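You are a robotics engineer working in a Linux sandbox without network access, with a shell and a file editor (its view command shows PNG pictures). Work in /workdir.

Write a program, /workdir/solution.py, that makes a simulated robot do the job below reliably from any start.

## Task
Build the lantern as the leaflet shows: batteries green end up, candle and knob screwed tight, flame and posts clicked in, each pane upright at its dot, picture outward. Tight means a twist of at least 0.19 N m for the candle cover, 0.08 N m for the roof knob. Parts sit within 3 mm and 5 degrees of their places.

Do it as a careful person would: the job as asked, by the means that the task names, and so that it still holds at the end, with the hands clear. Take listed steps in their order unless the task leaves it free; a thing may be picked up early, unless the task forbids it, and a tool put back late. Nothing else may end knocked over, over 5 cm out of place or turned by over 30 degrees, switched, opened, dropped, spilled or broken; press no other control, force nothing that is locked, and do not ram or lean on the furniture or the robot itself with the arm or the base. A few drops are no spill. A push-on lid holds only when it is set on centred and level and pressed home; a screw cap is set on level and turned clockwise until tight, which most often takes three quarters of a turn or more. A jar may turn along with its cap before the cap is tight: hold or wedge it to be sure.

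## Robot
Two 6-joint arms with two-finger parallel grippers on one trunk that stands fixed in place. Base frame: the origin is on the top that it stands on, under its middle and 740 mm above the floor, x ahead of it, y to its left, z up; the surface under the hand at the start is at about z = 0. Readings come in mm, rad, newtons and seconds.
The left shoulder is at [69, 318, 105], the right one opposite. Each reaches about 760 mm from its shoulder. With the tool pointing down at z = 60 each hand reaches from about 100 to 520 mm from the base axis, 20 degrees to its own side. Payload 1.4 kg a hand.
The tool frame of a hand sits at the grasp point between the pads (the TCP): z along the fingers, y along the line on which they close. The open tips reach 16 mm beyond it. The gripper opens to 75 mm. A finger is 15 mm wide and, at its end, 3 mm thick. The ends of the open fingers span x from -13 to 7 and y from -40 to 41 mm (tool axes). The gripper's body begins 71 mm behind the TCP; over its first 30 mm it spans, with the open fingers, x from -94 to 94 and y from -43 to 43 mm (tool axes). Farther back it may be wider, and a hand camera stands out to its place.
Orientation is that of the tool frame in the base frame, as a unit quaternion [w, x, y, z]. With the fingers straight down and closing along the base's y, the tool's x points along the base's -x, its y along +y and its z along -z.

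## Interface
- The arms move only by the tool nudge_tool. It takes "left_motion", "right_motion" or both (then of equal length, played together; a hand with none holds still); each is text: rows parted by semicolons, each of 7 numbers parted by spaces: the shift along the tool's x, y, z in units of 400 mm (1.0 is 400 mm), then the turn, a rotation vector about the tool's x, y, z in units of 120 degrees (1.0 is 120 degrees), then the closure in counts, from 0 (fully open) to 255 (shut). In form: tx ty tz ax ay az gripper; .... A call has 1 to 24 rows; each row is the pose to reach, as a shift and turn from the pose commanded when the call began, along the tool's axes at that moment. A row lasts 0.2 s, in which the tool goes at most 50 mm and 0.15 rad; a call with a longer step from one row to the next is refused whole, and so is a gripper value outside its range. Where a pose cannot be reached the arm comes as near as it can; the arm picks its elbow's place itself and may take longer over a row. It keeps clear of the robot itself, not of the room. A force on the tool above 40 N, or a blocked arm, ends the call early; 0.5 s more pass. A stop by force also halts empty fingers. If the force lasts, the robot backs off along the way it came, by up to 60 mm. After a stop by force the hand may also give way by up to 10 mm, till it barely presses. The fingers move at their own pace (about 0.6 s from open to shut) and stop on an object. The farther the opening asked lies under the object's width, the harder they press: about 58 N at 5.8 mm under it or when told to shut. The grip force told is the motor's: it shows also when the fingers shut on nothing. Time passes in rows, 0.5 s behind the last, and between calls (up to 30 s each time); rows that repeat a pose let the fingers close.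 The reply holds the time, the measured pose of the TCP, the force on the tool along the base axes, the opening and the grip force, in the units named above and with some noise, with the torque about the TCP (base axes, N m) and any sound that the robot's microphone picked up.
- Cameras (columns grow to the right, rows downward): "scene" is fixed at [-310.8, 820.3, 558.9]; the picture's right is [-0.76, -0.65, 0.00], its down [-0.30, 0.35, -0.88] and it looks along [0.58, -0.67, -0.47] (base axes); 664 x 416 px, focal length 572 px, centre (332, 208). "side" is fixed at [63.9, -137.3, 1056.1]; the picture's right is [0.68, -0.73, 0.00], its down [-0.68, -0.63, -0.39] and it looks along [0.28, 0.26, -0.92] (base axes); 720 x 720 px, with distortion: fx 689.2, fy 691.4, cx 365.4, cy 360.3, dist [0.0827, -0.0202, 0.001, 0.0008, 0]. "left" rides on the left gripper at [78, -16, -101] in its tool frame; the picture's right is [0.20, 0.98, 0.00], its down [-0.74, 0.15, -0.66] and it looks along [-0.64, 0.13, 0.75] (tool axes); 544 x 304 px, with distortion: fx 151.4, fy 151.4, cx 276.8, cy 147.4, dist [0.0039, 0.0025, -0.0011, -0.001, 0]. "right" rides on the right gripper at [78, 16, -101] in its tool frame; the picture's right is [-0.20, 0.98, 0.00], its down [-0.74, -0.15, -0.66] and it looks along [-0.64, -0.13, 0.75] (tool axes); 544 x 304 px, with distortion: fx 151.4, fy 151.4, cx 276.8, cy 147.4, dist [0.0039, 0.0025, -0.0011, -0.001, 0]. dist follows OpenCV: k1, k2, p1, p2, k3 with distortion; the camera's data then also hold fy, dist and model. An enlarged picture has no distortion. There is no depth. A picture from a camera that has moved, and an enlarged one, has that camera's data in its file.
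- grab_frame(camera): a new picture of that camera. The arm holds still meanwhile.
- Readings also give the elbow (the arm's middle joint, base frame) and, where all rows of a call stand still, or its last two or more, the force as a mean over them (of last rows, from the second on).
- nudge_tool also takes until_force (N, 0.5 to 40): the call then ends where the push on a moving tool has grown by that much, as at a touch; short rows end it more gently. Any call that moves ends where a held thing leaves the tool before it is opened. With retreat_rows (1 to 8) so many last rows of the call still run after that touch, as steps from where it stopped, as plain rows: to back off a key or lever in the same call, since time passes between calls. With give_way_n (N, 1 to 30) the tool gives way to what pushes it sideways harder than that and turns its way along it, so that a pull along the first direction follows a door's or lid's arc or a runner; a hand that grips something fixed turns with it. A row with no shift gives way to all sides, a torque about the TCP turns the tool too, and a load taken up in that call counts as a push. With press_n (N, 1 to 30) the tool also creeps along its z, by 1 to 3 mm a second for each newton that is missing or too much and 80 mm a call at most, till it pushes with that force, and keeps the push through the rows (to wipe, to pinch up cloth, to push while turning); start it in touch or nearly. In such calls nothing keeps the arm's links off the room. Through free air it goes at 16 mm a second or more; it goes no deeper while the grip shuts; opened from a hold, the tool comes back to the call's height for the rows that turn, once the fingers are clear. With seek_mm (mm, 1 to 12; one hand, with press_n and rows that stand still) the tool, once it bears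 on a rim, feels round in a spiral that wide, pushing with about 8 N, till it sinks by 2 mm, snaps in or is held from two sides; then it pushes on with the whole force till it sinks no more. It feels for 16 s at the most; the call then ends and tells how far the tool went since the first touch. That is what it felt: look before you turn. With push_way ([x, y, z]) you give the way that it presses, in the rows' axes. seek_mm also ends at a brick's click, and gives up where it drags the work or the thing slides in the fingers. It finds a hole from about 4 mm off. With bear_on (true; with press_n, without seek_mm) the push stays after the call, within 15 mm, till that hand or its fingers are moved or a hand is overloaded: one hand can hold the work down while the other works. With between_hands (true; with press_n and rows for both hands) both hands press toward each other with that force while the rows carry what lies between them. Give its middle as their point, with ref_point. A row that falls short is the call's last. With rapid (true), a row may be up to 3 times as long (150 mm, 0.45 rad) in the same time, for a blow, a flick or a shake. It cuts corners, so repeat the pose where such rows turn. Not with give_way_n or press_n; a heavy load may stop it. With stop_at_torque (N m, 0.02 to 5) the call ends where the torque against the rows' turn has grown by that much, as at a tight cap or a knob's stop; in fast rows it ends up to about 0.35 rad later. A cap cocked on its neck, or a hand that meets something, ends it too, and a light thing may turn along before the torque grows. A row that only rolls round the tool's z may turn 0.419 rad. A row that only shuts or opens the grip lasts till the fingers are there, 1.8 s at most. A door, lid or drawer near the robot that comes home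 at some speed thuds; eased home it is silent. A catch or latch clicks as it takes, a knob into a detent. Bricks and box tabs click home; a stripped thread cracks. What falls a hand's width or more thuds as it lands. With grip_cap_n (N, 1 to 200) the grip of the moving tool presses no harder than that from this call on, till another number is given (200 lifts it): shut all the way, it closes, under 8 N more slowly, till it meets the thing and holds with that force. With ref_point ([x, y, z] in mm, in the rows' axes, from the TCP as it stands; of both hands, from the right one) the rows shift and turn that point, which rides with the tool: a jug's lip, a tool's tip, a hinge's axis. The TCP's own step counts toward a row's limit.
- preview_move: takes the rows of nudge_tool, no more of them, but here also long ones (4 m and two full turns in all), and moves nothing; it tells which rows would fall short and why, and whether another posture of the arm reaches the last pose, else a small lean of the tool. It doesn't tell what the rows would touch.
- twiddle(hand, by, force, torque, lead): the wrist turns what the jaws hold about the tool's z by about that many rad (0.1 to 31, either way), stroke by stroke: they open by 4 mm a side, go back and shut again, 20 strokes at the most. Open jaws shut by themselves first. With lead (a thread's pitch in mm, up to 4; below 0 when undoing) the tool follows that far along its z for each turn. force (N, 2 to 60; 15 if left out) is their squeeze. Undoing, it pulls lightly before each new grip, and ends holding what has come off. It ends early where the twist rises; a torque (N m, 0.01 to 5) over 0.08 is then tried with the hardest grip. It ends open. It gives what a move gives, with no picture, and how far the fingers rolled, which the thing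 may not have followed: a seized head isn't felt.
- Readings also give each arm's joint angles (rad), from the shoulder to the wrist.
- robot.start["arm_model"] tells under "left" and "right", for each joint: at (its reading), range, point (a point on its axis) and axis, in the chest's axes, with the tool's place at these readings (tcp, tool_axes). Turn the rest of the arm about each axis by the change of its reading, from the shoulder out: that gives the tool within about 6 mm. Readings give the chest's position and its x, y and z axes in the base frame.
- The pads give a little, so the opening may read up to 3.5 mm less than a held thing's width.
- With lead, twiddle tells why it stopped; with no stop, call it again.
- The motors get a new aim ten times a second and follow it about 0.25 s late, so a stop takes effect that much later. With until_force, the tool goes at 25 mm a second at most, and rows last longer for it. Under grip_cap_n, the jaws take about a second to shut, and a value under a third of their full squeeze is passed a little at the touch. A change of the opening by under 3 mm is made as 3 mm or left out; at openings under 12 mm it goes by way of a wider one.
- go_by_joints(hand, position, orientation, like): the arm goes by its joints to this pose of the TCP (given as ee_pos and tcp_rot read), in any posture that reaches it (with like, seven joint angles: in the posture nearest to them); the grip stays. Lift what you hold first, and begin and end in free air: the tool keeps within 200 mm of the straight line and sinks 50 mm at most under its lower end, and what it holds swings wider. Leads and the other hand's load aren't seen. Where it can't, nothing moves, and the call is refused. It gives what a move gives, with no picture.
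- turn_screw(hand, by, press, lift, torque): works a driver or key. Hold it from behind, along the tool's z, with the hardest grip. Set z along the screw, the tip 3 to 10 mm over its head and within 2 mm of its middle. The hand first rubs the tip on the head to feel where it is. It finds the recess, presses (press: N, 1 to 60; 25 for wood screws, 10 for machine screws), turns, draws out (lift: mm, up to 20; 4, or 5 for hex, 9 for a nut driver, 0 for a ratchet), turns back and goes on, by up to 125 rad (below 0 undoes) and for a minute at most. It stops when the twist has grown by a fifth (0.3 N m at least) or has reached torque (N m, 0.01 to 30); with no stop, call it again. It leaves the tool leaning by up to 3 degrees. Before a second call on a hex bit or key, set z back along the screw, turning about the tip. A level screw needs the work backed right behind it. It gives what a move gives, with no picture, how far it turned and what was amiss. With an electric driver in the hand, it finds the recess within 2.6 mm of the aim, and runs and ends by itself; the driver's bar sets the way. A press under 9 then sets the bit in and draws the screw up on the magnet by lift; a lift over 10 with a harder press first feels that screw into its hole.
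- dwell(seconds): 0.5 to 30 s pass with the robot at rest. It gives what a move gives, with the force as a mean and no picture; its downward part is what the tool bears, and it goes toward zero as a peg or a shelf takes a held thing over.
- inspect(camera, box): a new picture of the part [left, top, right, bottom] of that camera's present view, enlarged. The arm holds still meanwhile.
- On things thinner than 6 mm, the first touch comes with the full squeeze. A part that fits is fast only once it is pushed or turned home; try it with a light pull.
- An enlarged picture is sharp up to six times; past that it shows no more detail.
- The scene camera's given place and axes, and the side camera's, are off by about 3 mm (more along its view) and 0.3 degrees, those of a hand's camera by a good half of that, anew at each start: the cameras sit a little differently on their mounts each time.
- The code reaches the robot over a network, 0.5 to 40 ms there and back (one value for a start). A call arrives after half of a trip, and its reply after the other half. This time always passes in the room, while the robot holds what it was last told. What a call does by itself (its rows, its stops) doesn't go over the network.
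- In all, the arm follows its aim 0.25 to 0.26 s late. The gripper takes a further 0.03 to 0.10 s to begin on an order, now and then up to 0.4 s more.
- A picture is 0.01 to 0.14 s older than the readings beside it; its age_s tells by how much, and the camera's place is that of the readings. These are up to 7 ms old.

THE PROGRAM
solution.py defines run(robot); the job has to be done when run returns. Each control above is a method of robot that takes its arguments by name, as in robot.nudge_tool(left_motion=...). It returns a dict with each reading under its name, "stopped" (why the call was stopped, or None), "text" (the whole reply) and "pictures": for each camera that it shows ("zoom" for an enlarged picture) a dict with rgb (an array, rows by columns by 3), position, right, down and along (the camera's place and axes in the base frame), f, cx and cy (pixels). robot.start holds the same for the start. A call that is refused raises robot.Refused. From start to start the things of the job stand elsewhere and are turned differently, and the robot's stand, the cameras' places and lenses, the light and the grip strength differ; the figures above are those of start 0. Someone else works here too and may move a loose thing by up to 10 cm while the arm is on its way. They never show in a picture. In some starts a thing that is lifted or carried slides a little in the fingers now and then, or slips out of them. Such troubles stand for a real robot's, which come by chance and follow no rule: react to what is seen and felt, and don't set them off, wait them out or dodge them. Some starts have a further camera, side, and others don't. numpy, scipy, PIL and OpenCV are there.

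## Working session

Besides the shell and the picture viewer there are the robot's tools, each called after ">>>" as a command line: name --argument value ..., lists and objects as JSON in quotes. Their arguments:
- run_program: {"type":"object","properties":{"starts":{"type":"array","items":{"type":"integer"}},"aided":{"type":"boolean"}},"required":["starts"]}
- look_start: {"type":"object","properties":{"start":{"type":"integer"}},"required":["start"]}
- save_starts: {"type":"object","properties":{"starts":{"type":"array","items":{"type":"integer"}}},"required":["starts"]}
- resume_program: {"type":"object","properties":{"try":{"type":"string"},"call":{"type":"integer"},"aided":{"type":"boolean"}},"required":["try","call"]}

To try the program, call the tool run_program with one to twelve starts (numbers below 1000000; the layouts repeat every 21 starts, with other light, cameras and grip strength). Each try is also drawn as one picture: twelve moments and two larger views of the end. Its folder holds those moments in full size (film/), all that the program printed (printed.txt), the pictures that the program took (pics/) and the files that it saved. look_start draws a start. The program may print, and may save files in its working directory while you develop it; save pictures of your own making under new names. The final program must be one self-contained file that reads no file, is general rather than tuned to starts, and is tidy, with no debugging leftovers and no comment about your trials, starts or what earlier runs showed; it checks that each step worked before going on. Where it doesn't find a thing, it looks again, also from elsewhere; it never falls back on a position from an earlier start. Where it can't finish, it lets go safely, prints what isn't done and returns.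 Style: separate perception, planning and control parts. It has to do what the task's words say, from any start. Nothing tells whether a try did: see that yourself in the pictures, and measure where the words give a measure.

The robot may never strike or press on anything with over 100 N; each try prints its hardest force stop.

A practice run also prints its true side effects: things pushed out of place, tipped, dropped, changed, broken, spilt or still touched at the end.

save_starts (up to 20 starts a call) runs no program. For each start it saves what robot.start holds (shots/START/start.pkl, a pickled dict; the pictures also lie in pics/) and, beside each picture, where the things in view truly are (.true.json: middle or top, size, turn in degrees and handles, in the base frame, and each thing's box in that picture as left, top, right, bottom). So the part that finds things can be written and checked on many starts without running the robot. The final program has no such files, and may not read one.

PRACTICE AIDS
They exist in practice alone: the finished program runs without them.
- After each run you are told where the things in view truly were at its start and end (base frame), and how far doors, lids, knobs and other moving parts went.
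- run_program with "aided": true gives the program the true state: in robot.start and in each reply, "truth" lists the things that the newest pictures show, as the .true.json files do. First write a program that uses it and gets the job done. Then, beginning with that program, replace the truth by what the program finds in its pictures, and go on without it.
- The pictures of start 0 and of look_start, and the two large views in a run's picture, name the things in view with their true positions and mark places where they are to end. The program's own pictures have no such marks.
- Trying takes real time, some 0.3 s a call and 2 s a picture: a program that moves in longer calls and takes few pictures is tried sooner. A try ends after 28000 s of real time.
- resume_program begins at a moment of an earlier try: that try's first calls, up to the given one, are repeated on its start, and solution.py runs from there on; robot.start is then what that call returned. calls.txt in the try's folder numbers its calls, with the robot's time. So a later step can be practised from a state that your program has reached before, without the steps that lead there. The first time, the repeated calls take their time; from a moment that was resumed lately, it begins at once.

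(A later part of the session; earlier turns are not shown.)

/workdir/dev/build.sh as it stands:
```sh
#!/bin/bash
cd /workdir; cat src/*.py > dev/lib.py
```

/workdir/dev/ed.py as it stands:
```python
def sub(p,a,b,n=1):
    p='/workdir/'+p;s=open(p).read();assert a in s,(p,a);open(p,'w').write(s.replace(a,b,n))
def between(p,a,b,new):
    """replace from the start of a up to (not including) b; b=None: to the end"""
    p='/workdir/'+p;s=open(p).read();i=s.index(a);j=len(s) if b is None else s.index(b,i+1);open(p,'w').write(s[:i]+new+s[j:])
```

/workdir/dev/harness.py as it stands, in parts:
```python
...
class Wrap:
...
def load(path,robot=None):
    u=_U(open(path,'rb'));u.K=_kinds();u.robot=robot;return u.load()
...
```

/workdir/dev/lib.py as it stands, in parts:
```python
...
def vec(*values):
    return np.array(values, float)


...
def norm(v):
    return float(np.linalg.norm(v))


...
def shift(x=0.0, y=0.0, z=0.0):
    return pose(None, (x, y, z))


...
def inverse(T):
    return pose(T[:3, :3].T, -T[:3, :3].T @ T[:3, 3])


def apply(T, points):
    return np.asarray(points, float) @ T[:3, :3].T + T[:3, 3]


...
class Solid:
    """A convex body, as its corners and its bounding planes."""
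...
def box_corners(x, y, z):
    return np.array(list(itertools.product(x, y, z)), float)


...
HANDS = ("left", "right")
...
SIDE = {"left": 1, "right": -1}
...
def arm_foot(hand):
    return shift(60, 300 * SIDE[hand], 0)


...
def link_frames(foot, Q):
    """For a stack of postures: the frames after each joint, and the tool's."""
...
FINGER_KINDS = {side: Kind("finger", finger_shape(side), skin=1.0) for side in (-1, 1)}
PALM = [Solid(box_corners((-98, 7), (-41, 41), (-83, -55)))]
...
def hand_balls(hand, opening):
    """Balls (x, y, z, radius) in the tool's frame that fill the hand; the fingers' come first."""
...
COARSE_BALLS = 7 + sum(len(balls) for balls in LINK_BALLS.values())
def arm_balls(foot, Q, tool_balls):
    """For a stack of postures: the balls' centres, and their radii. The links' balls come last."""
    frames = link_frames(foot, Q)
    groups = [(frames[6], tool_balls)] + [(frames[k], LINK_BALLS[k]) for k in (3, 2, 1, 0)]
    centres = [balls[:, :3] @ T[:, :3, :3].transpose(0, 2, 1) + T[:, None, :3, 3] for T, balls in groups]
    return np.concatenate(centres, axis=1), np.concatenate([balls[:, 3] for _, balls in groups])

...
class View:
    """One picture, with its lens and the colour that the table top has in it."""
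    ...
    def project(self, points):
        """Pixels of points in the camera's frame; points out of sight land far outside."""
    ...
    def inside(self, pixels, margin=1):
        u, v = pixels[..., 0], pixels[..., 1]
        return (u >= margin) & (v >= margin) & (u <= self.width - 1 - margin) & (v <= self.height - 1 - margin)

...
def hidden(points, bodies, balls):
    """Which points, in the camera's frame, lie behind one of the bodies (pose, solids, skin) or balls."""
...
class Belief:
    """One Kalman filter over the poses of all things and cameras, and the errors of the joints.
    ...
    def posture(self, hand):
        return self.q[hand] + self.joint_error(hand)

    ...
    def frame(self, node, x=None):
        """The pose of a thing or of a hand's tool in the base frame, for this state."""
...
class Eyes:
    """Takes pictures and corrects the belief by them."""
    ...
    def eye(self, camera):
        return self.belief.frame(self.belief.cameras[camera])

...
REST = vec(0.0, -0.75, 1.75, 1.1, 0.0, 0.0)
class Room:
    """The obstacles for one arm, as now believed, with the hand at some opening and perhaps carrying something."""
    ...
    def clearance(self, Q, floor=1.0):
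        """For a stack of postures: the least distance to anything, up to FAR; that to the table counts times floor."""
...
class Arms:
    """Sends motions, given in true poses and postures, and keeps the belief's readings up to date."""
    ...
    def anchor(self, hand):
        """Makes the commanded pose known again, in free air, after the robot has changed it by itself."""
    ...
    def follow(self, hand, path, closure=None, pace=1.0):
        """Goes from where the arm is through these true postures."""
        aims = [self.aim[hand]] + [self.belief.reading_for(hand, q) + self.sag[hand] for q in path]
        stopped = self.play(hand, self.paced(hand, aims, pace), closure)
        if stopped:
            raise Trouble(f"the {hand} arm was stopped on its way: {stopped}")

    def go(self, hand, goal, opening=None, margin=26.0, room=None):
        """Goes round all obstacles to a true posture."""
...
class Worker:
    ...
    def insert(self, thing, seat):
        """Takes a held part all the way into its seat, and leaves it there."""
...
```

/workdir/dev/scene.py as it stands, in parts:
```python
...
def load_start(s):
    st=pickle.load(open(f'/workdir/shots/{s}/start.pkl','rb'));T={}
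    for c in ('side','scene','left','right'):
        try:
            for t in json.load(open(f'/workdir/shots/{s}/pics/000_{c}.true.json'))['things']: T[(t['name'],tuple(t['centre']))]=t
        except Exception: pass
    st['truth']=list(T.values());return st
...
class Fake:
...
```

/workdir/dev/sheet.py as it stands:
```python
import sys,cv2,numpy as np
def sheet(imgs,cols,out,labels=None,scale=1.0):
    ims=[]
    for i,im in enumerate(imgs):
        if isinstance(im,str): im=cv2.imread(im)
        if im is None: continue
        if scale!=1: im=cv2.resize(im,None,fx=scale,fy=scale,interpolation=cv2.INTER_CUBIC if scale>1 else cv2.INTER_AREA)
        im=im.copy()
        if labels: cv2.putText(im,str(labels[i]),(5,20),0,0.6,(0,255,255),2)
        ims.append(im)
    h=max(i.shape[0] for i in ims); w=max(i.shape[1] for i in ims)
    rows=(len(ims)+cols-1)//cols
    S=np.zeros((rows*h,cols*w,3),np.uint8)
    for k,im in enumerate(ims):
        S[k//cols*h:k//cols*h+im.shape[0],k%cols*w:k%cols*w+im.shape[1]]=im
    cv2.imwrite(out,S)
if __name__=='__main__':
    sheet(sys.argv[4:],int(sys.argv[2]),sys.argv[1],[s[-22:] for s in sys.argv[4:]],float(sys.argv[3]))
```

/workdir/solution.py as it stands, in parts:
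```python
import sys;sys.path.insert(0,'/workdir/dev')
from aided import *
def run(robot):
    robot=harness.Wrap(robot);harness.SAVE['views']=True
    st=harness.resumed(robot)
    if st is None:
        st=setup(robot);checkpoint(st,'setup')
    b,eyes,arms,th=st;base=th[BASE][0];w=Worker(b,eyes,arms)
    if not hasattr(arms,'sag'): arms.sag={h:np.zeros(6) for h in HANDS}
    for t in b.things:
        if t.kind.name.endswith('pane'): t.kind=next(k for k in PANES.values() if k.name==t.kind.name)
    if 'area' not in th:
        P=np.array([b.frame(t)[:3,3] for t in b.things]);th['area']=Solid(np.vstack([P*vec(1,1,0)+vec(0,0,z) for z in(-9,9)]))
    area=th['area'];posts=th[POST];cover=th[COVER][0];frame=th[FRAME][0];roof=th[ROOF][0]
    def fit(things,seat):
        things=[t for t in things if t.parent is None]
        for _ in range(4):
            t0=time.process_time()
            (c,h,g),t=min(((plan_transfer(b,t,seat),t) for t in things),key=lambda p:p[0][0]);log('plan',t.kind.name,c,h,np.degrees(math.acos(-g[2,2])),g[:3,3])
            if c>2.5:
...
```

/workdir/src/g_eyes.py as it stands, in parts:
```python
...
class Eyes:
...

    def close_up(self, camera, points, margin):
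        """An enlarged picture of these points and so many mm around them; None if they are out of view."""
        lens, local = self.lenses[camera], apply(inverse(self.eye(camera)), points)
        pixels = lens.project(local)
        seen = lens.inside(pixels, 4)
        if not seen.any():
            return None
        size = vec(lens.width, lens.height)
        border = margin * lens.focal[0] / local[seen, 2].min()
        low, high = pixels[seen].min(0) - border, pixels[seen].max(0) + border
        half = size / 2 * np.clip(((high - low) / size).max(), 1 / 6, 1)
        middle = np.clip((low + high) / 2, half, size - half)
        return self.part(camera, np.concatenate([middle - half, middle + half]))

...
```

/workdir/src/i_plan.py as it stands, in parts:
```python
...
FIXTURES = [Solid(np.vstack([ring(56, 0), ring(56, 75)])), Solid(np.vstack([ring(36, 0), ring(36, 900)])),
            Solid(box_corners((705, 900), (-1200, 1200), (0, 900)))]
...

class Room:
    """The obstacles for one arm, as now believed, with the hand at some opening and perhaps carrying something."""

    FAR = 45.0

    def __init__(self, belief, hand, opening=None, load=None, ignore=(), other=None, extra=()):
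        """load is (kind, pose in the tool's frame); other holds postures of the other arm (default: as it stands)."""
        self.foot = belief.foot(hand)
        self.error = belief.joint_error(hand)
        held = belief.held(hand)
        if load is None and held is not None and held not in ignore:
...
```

View /workdir/view/a.jpg

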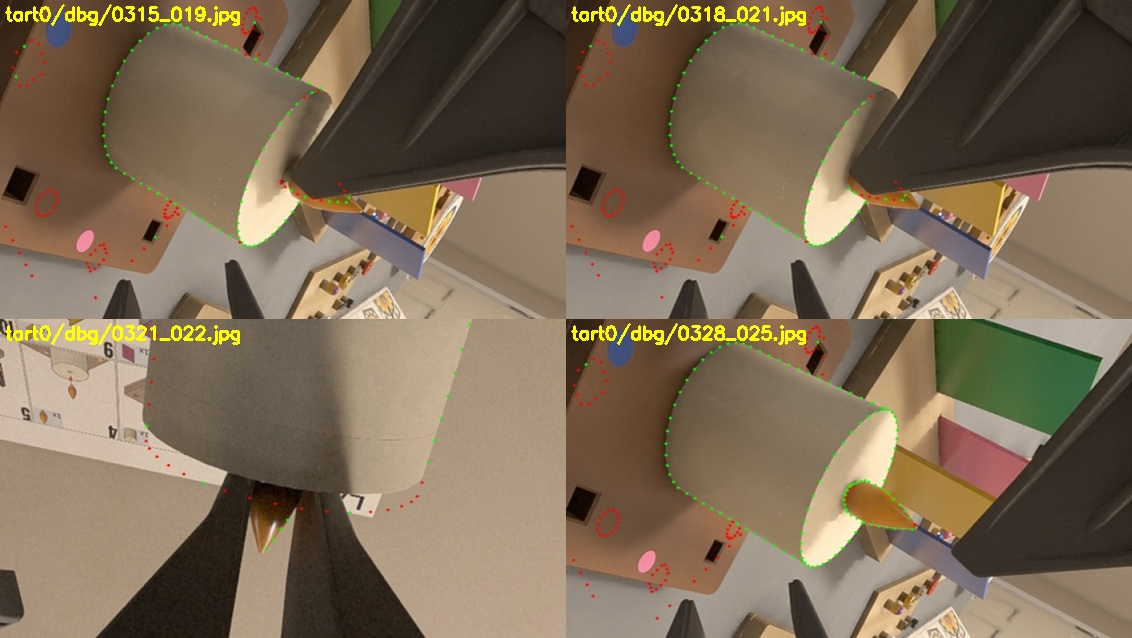

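```bash
cd /workdir/dev && cat > sv.py <<'E'
from scene import *
st=load_start(0);b=Belief(st);e=Eyes(Fake(st),b);h='left';lens=e.lenses[h]
rng=np.random.default_rng(0)
Q=rng.uniform((-1.5,-1.2,.7,-1.3,-1.2,-1.8),(1.2,.8,2.6,1.35,1.2,1.8),(200000,6)).round(1)
mount=inverse(b.frame(h))@e.eye(h);F=arm_foot(h);C=link_frames(F,Q)[-1]@mount
k=(C[:,2,2]<-.45)&(C[:,2,3]>270)&(C[:,2,3]<520);Q=Q[k];C=C[k]
cen,rad=arm_balls(F,Q,hand_balls(h,75));n=len(hand_balls(h,75))
ok=((cen[:,:n,2]-rad[:n]).min(1)>215)&((cen[:,:,0]+rad).max(1)<500)&((cen[:,:,1]+rad).max(1)<560)&((cen[:,:,1]-rad).min(1)>-140);Q=Q[ok];C=C[ok];print(len(Q))
Q=Q[:5000];C=C[:5000];room=Room(b,h,other=REST);ok=np.concatenate([room.clearance(Q[i:i+500]) for i in range(0,len(Q),500)])>44;Q=Q[ok];C=C[ok];print(len(Q))
g=np.array([[x,y,20.] for x in range(50,561,30) for y in range(-600,601,30) if np.hypot(x-60,abs(y)-300)>70 and np.hypot(x,y)>80]);mir=np.array([np.flatnonzero((g==p*vec(1,-1,1)).all(1))[0] for p in g])
own=[(inverse(mount)@shift(0,s*37.5,0),FINGER_KINDS[s].shape.solids,6.) for s in(-1,1)]+[(inverse(mount),PALM,8.)]
oc,orad=arm_balls(arm_foot('right'),REST[None],hand_balls('right',75));V=[]
for q,c in zip(Q,C):
    L=apply(inverse(c),g);cen,rad=arm_balls(F,q[None],hand_balls(h,75));cen=np.vstack([cen[0,-13:],oc[0,-COARSE_BALLS:]]);rad=np.r_[rad[-13:],orad[-COARSE_BALLS:]]
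    vis=lens.inside(lens.project(L),14)&~hidden(L,own,(apply(inverse(c),cen),rad));d=np.linalg.norm(L,axis=1);el=(c[2,3]-20)/d
    V.append(vis*np.clip((el-.45)/.25,0,1)*np.clip((800-d)/300,0,1))
V=np.array(V);V2=V+V[:,mir];sel=[]
def sc(t): return (np.minimum(t,1)*2+np.minimum(t,2)+.4*np.minimum(t,3.)).mean(-1)
for it in range(12):
    if len(sel)==3: sel.pop(0)
    t=V2[sel].sum(0);pen=sum(.6*np.exp(-(np.linalg.norm(C[:,:3,3]-C[s,:3,3],axis=1)/150)**2) for s in sel)
    sel.append(int((sc(t+V2)-pen).argmax()))
for s in sel: print(Q[s],C[s,:3,3].round(),C[s,:3,2].round(2),V[s].mean())
t=V2[sel].sum(0)
for x in range(560,49,-60): print(''.join(next((str(int(v)) for v,p in zip(t,g) if p[0]==x and p[1]==y),' ') for y in range(600,-601,-30)))
E
OMP_NUM_THREADS=1 python3 sv.py; cd ..; python3 dev/sheet.py view/a.jpg 4 0.55 shots/{3,8,13,17,4,10,18,20}/pics/000_side.png
```

```text
1299
1098
[-0.5  0.2  1.2  1.   0.7 -1.6] [302.  15. 444.] [ 0.49 -0.26 -0.83] 0.35012774110800043
[-0.7 -0.4  2.   1.2 -1.   1.8] [274. 278. 399.] [ 0.41  0.02 -0.91] 0.2234708131877085
[-0.5 -0.6  1.8  1.3  0.3 -1.2] [ 97. 128. 369.] [ 0.75  0.04 -0.66] 0.31052238057505027
00011111111111111110001111111111111111000
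00111111111121122222122222112111111111100
01111111112233221111111112233221111111110
01111100011111221122222112211111000111110
11111100000022223333433332222000000111111
11111100000033333444444433333000000111111
11111211111123333334443333332111111211111
01112222221111223333233332211112222221110
00111111     1112211 1122111     11111100
```

View /workdir/view/a.jpg

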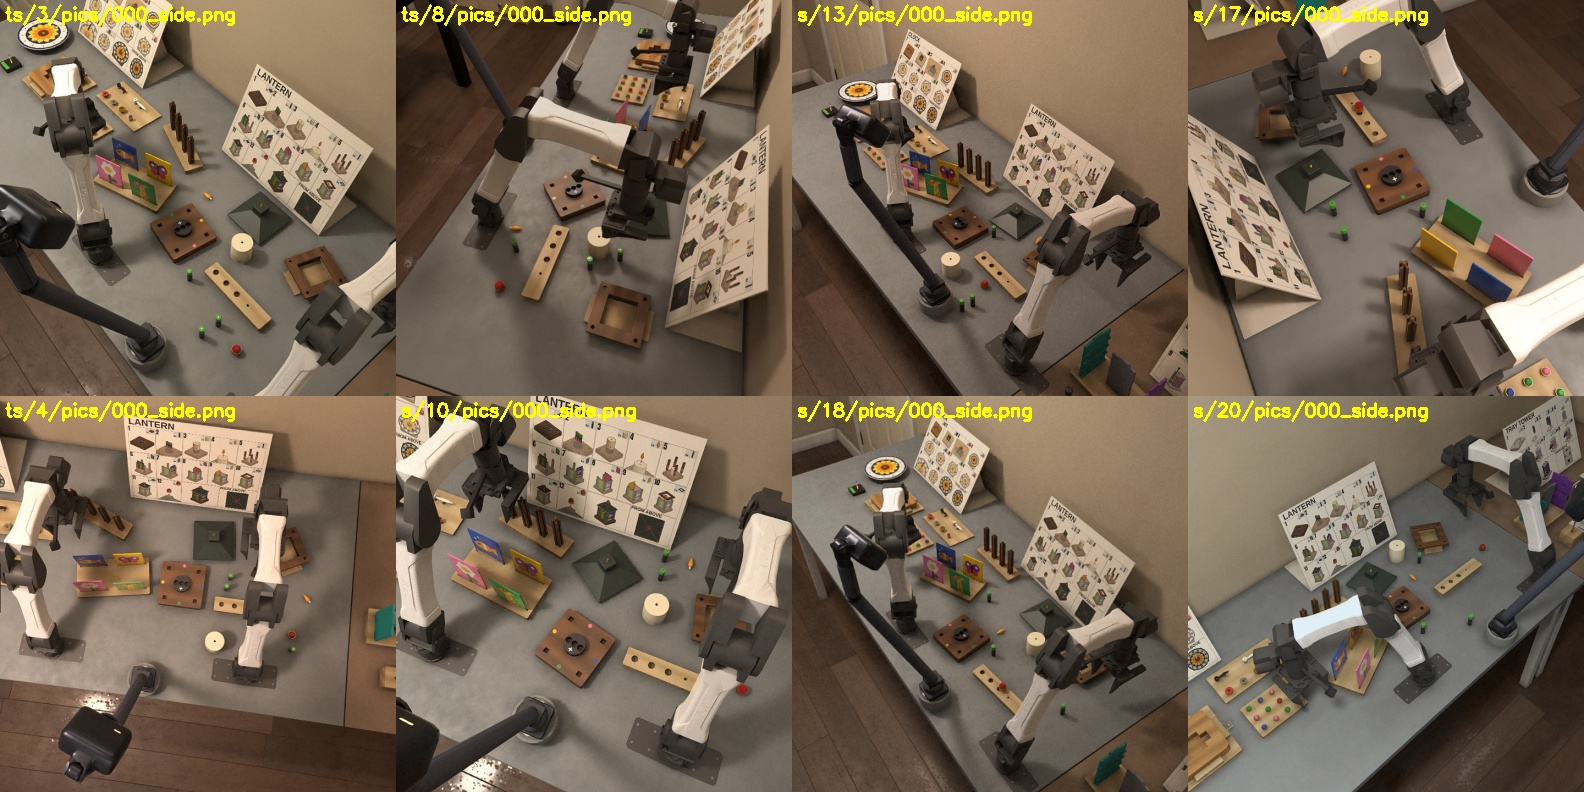

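```bash
cd /workdir/dev && sed -i 's/rng.uniform((-1.5,-1.2,.7,-1.3,-1.2,-1.8),(1.2,.8,2.6,1.35,1.2,1.8),(200000,6))/rng.uniform((-1.6,-1.2,.7,-1.3,-1.2,-1.8),(1.6,.8,2.6,1.35,1.2,1.8),(500000,6))/; s/.max(1)<560)/.max(1)<660)/; s/len(sel)==3/len(sel)==5/; s/range(12)/range(20)/; s/pen=sum(.6/pen=sum(.25/' sv.py && OMP_NUM_THREADS=1 python3 sv.py
```

```text
3514
2886
[ 1.4 -0.5  2.   1.2  0.8 -1.7] [218. 452. 396.] [ 0.14  0.2  -0.97] 0.33668942179760786
[-0.4 -0.6  1.8  1.3  0.3 -1.2] [114. 133. 369.] [ 0.74  0.12 -0.66] 0.30651973052400655
[ 0.1 -0.1  1.4  1.3 -0.1 -1.5] [368. 215. 365.] [ 0.21  0.75 -0.63] 0.2306958476028864
[-0.9  0.1  1.2  1.2  0.2 -1.7] [183. -62. 418.] [ 0.57  0.01 -0.82] 0.3613698352422039
[ 0.7  0.2  0.7  1.3 -0.1 -1.7] [413. 451. 500.] [-0.12  0.81 -0.58] 0.15769985205297846
22232222222211122211011222111222222223222
22333332222322222222322222222322223333322
22333332222323333334443333332322223333322
12222232222332333333233333323322223222221
11222222233333232322222323233333222222211
11223111133444332224442223344433111132211
11112222222444443333433334444422222221111
11122222222224443332223334442222222222111
01112211     3333222 2223333     11221110
```

```bash
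cd /workdir && cp solution.py dev/exp_job.py && python3 - <<'E'
import sys;sys.path.insert(0,'/workdir/dev')
from ed import *
sub('src/g_eyes.py','''    def close_up(''','''    def panorama(self, camera):
        """All that a camera sees, pieced together from enlarged pictures."""
        lens, count = self.lenses[camera], 3 if camera in HANDS else 2
        size = vec(lens.width, lens.height)
        span = size / (count - 0.1)
        corners = itertools.product(*np.linspace(0, size - span, count).T)
        tiles = [self.robot.inspect(camera=camera, box=[int(v) for v in (*low, *(low + span))])["pictures"]["zoom"] for low in corners]
        focal = tiles[0]["f"]
        gain = focal / lens.focal[0]
        centre, canvas = (lens.centre + 0.5) * gain, np.zeros((*(size[::-1] * gain).astype(int), 3), np.uint8)
        for tile in tiles:
            k = focal / tile["f"]
            warp = np.column_stack([k * np.eye(2), centre - 0.5 - k * vec(tile["cx"] - 0.5, tile["cy"] - 0.5)])
            cv2.warpAffine(np.asarray(tile["rgb"], np.uint8), warp, canvas.shape[1::-1], canvas, borderMode=cv2.BORDER_TRANSPARENT)
        return View(camera, dict(tiles[0], rgb=canvas, f=focal, fy=focal, cx=centre[0], cy=centre[1]), lens.grey)

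    def close_up(''')
sub('src/i_plan.py','''

class Room:''','''
# Read postures of the left arm from which its camera overlooks the table; the right arm's are their mirror images.
SURVEY = np.array([(-0.4, -0.6, 1.8, 1.3, 0.3, -1.2), (-0.9, 0.1, 1.2, 1.2, 0.2, -1.7), (0.1, -0.1, 1.4, 1.3, -0.1, -1.5),
                   (0.7, 0.2, 0.7, 1.3, -0.1, -1.7), (1.4, -0.5, 2.0, 1.2, 0.8, -1.7)])


class Room:''')
open('/workdir/solution.py','w').write('''import sys;sys.path.insert(0,'/workdir/dev')
from aided import *
import pickle
def run(robot):
    robot=harness.Wrap(robot);b=Belief(robot.start);eyes=Eyes(robot,b);arms=Arms(robot,b);D=[];T={}
    lib.FIXTURES.append(Solid(np.vstack([box_corners((130,900),(-900,900),(0,170))])))
    for h in HANDS:
        arms.anchor(h);q=b.posture(h);arms.follow(h,[q-vec(0,.5,0,0,0,0),REST])
    def shot(c):
        v=eyes.panorama(c);v.rgb=cv2.imencode('.png',v.rgb.astype(np.uint8))[1];D.append((c,{k:x for k,x in arms.reply.items() if k not in('pictures','truth')},v))
        T.update({(t['name'],tuple(t['centre'])):t for t in robot.truth or []})
    for c in eyes.lenses:
        if c not in HANDS: shot(c)
    for h in HANDS:
        for q in SURVEY:
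            s=SIDE[h];arms.go(h,q*vec(s,1,1,1,s,s),margin=40);shot(h)
        arms.go(h,REST)
    pickle.dump((robot.start,D,list(T.values())),open('survey.pkl','wb'))
''')
E
dev/build.sh
```

```text
(no output)
```

>>> run_program --starts '[1]' --aided true

```text
start 1: the program ran to its end; ended at 46 s after 114 calls; force stops 0; side effects: none; picture: runs/022_start1/film.png
truly, at the start (base frame, mm): lantern base middle [233.0, 188.0, 19.0], turned -8.0 degrees; battery middle [181.0, 44.0, 25.0], turned 73.0 degrees; battery middle [129.0, 14.0, 25.0], turned 53.0 degrees; battery middle [331.0, -78.0, 25.0], turned -104.0 degrees; giraffe pane middle [286.0, 352.0, 60.0], turned -96.0 degrees; fish pane middle [382.0, 463.0, 60.0], turned -96.0 degrees; flower pane middle [302.0, 470.0, 60.0], turned -96.0 degrees; butterfly pane middle [370.0, 343.0, 60.0], turned -96.0 degrees; top frame middle [442.0, -164.0, 22.0], turned -119.0 degrees; lantern roof middle [432.0, 150.0, 35.0], turned -154.0 degrees; candle cover middle [473.0, -23.0, 31.0], turned -11.0 degrees; flame tip middle [124.0, -56.0, 6.0], turned 68.0 degrees; lantern post middle [509.0, 490.0, 71.0], turned -82.0 degrees; lantern post middle [516.0, 438.0, 71.0], turned -82.0 degrees; lantern post middle [523.0, 387.0, 71.0], turned -82.0 degrees; lantern post middle [530.0, 335.0, 71.0], turned -82.0 degrees
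truly, at the end (base frame, mm): lantern base middle [233.0, 188.0, 19.0], turned -8.0 degrees; battery middle [181.0, 44.0, 25.0], turned 73.0 degrees; battery middle [129.0, 14.0, 25.0], turned 53.0 degrees; battery middle [331.0, -78.0, 25.0], turned -104.0 degrees; giraffe pane middle [286.0, 352.0, 60.0], turned -96.0 degrees; fish pane middle [382.0, 463.0, 60.0], turned -96.0 degrees; flower pane middle [302.0, 470.0, 60.0], turned -96.0 degrees; butterfly pane middle [370.0, 343.0, 60.0], turned -96.0 degrees; top frame middle [442.0, -164.0, 22.0], turned -119.0 degrees; lantern roof middle [432.0, 150.0, 35.0], turned -154.0 degrees; candle cover middle [473.0, -23.0, 31.0], turned -11.0 degrees; flame tip middle [124.0, -56.0, 6.0], turned 68.0 degrees; lantern post middle [509.0, 490.0, 71.0], turned -82.0 degrees; lantern post middle [516.0, 438.0, 71.0], turned -82.0 degrees; lantern post middle [523.0, 387.0, 71.0], turned -82.0 degrees; lantern post middle [530.0, 335.0, 71.0], turned -82.0 degrees
```

```bash
cd /workdir/dev && cat > pv.py <<'E'
import sys,pickle,glob
from lib import *
from sheet import sheet
st,D,T=pickle.load(open(sorted(glob.glob(f'/workdir/runs/*_start{sys.argv[1]}/survey.pkl'))[-1],'rb'))
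ims=[cv2.imdecode(v.rgb,1)[:,:,::-1] for c,r,v in D];print([i.shape for i in ims])
sheet([cv2.resize(i,(520,291),interpolation=cv2.INTER_AREA) for i in ims],3,'/workdir/view/a.jpg',[f'{k} {d[0]}' for k,d in enumerate(D)])
cv2.imwrite('/workdir/view/b.jpg',ims[int(sys.argv[2])])
E
python3 pv.py 1 3; du -sh ../runs/*start1; df -h /workdir | tail -1
```

```text
[(791, 1263, 3), (1385, 1385, 3), (896, 1603, 3), (896, 1603, 3), (896, 1603, 3), (896, 1603, 3), (896, 1603, 3), (896, 1603, 3), (896, 1603, 3), (896, 1603, 3), (896, 1603, 3), (896, 1603, 3)]
6.4M	../runs/003_start1
21M	../runs/004_start1
7.2M	../runs/005_start1
52M	../runs/022_start1
/dev/vda        252G  3.1G   79G   4% /
```

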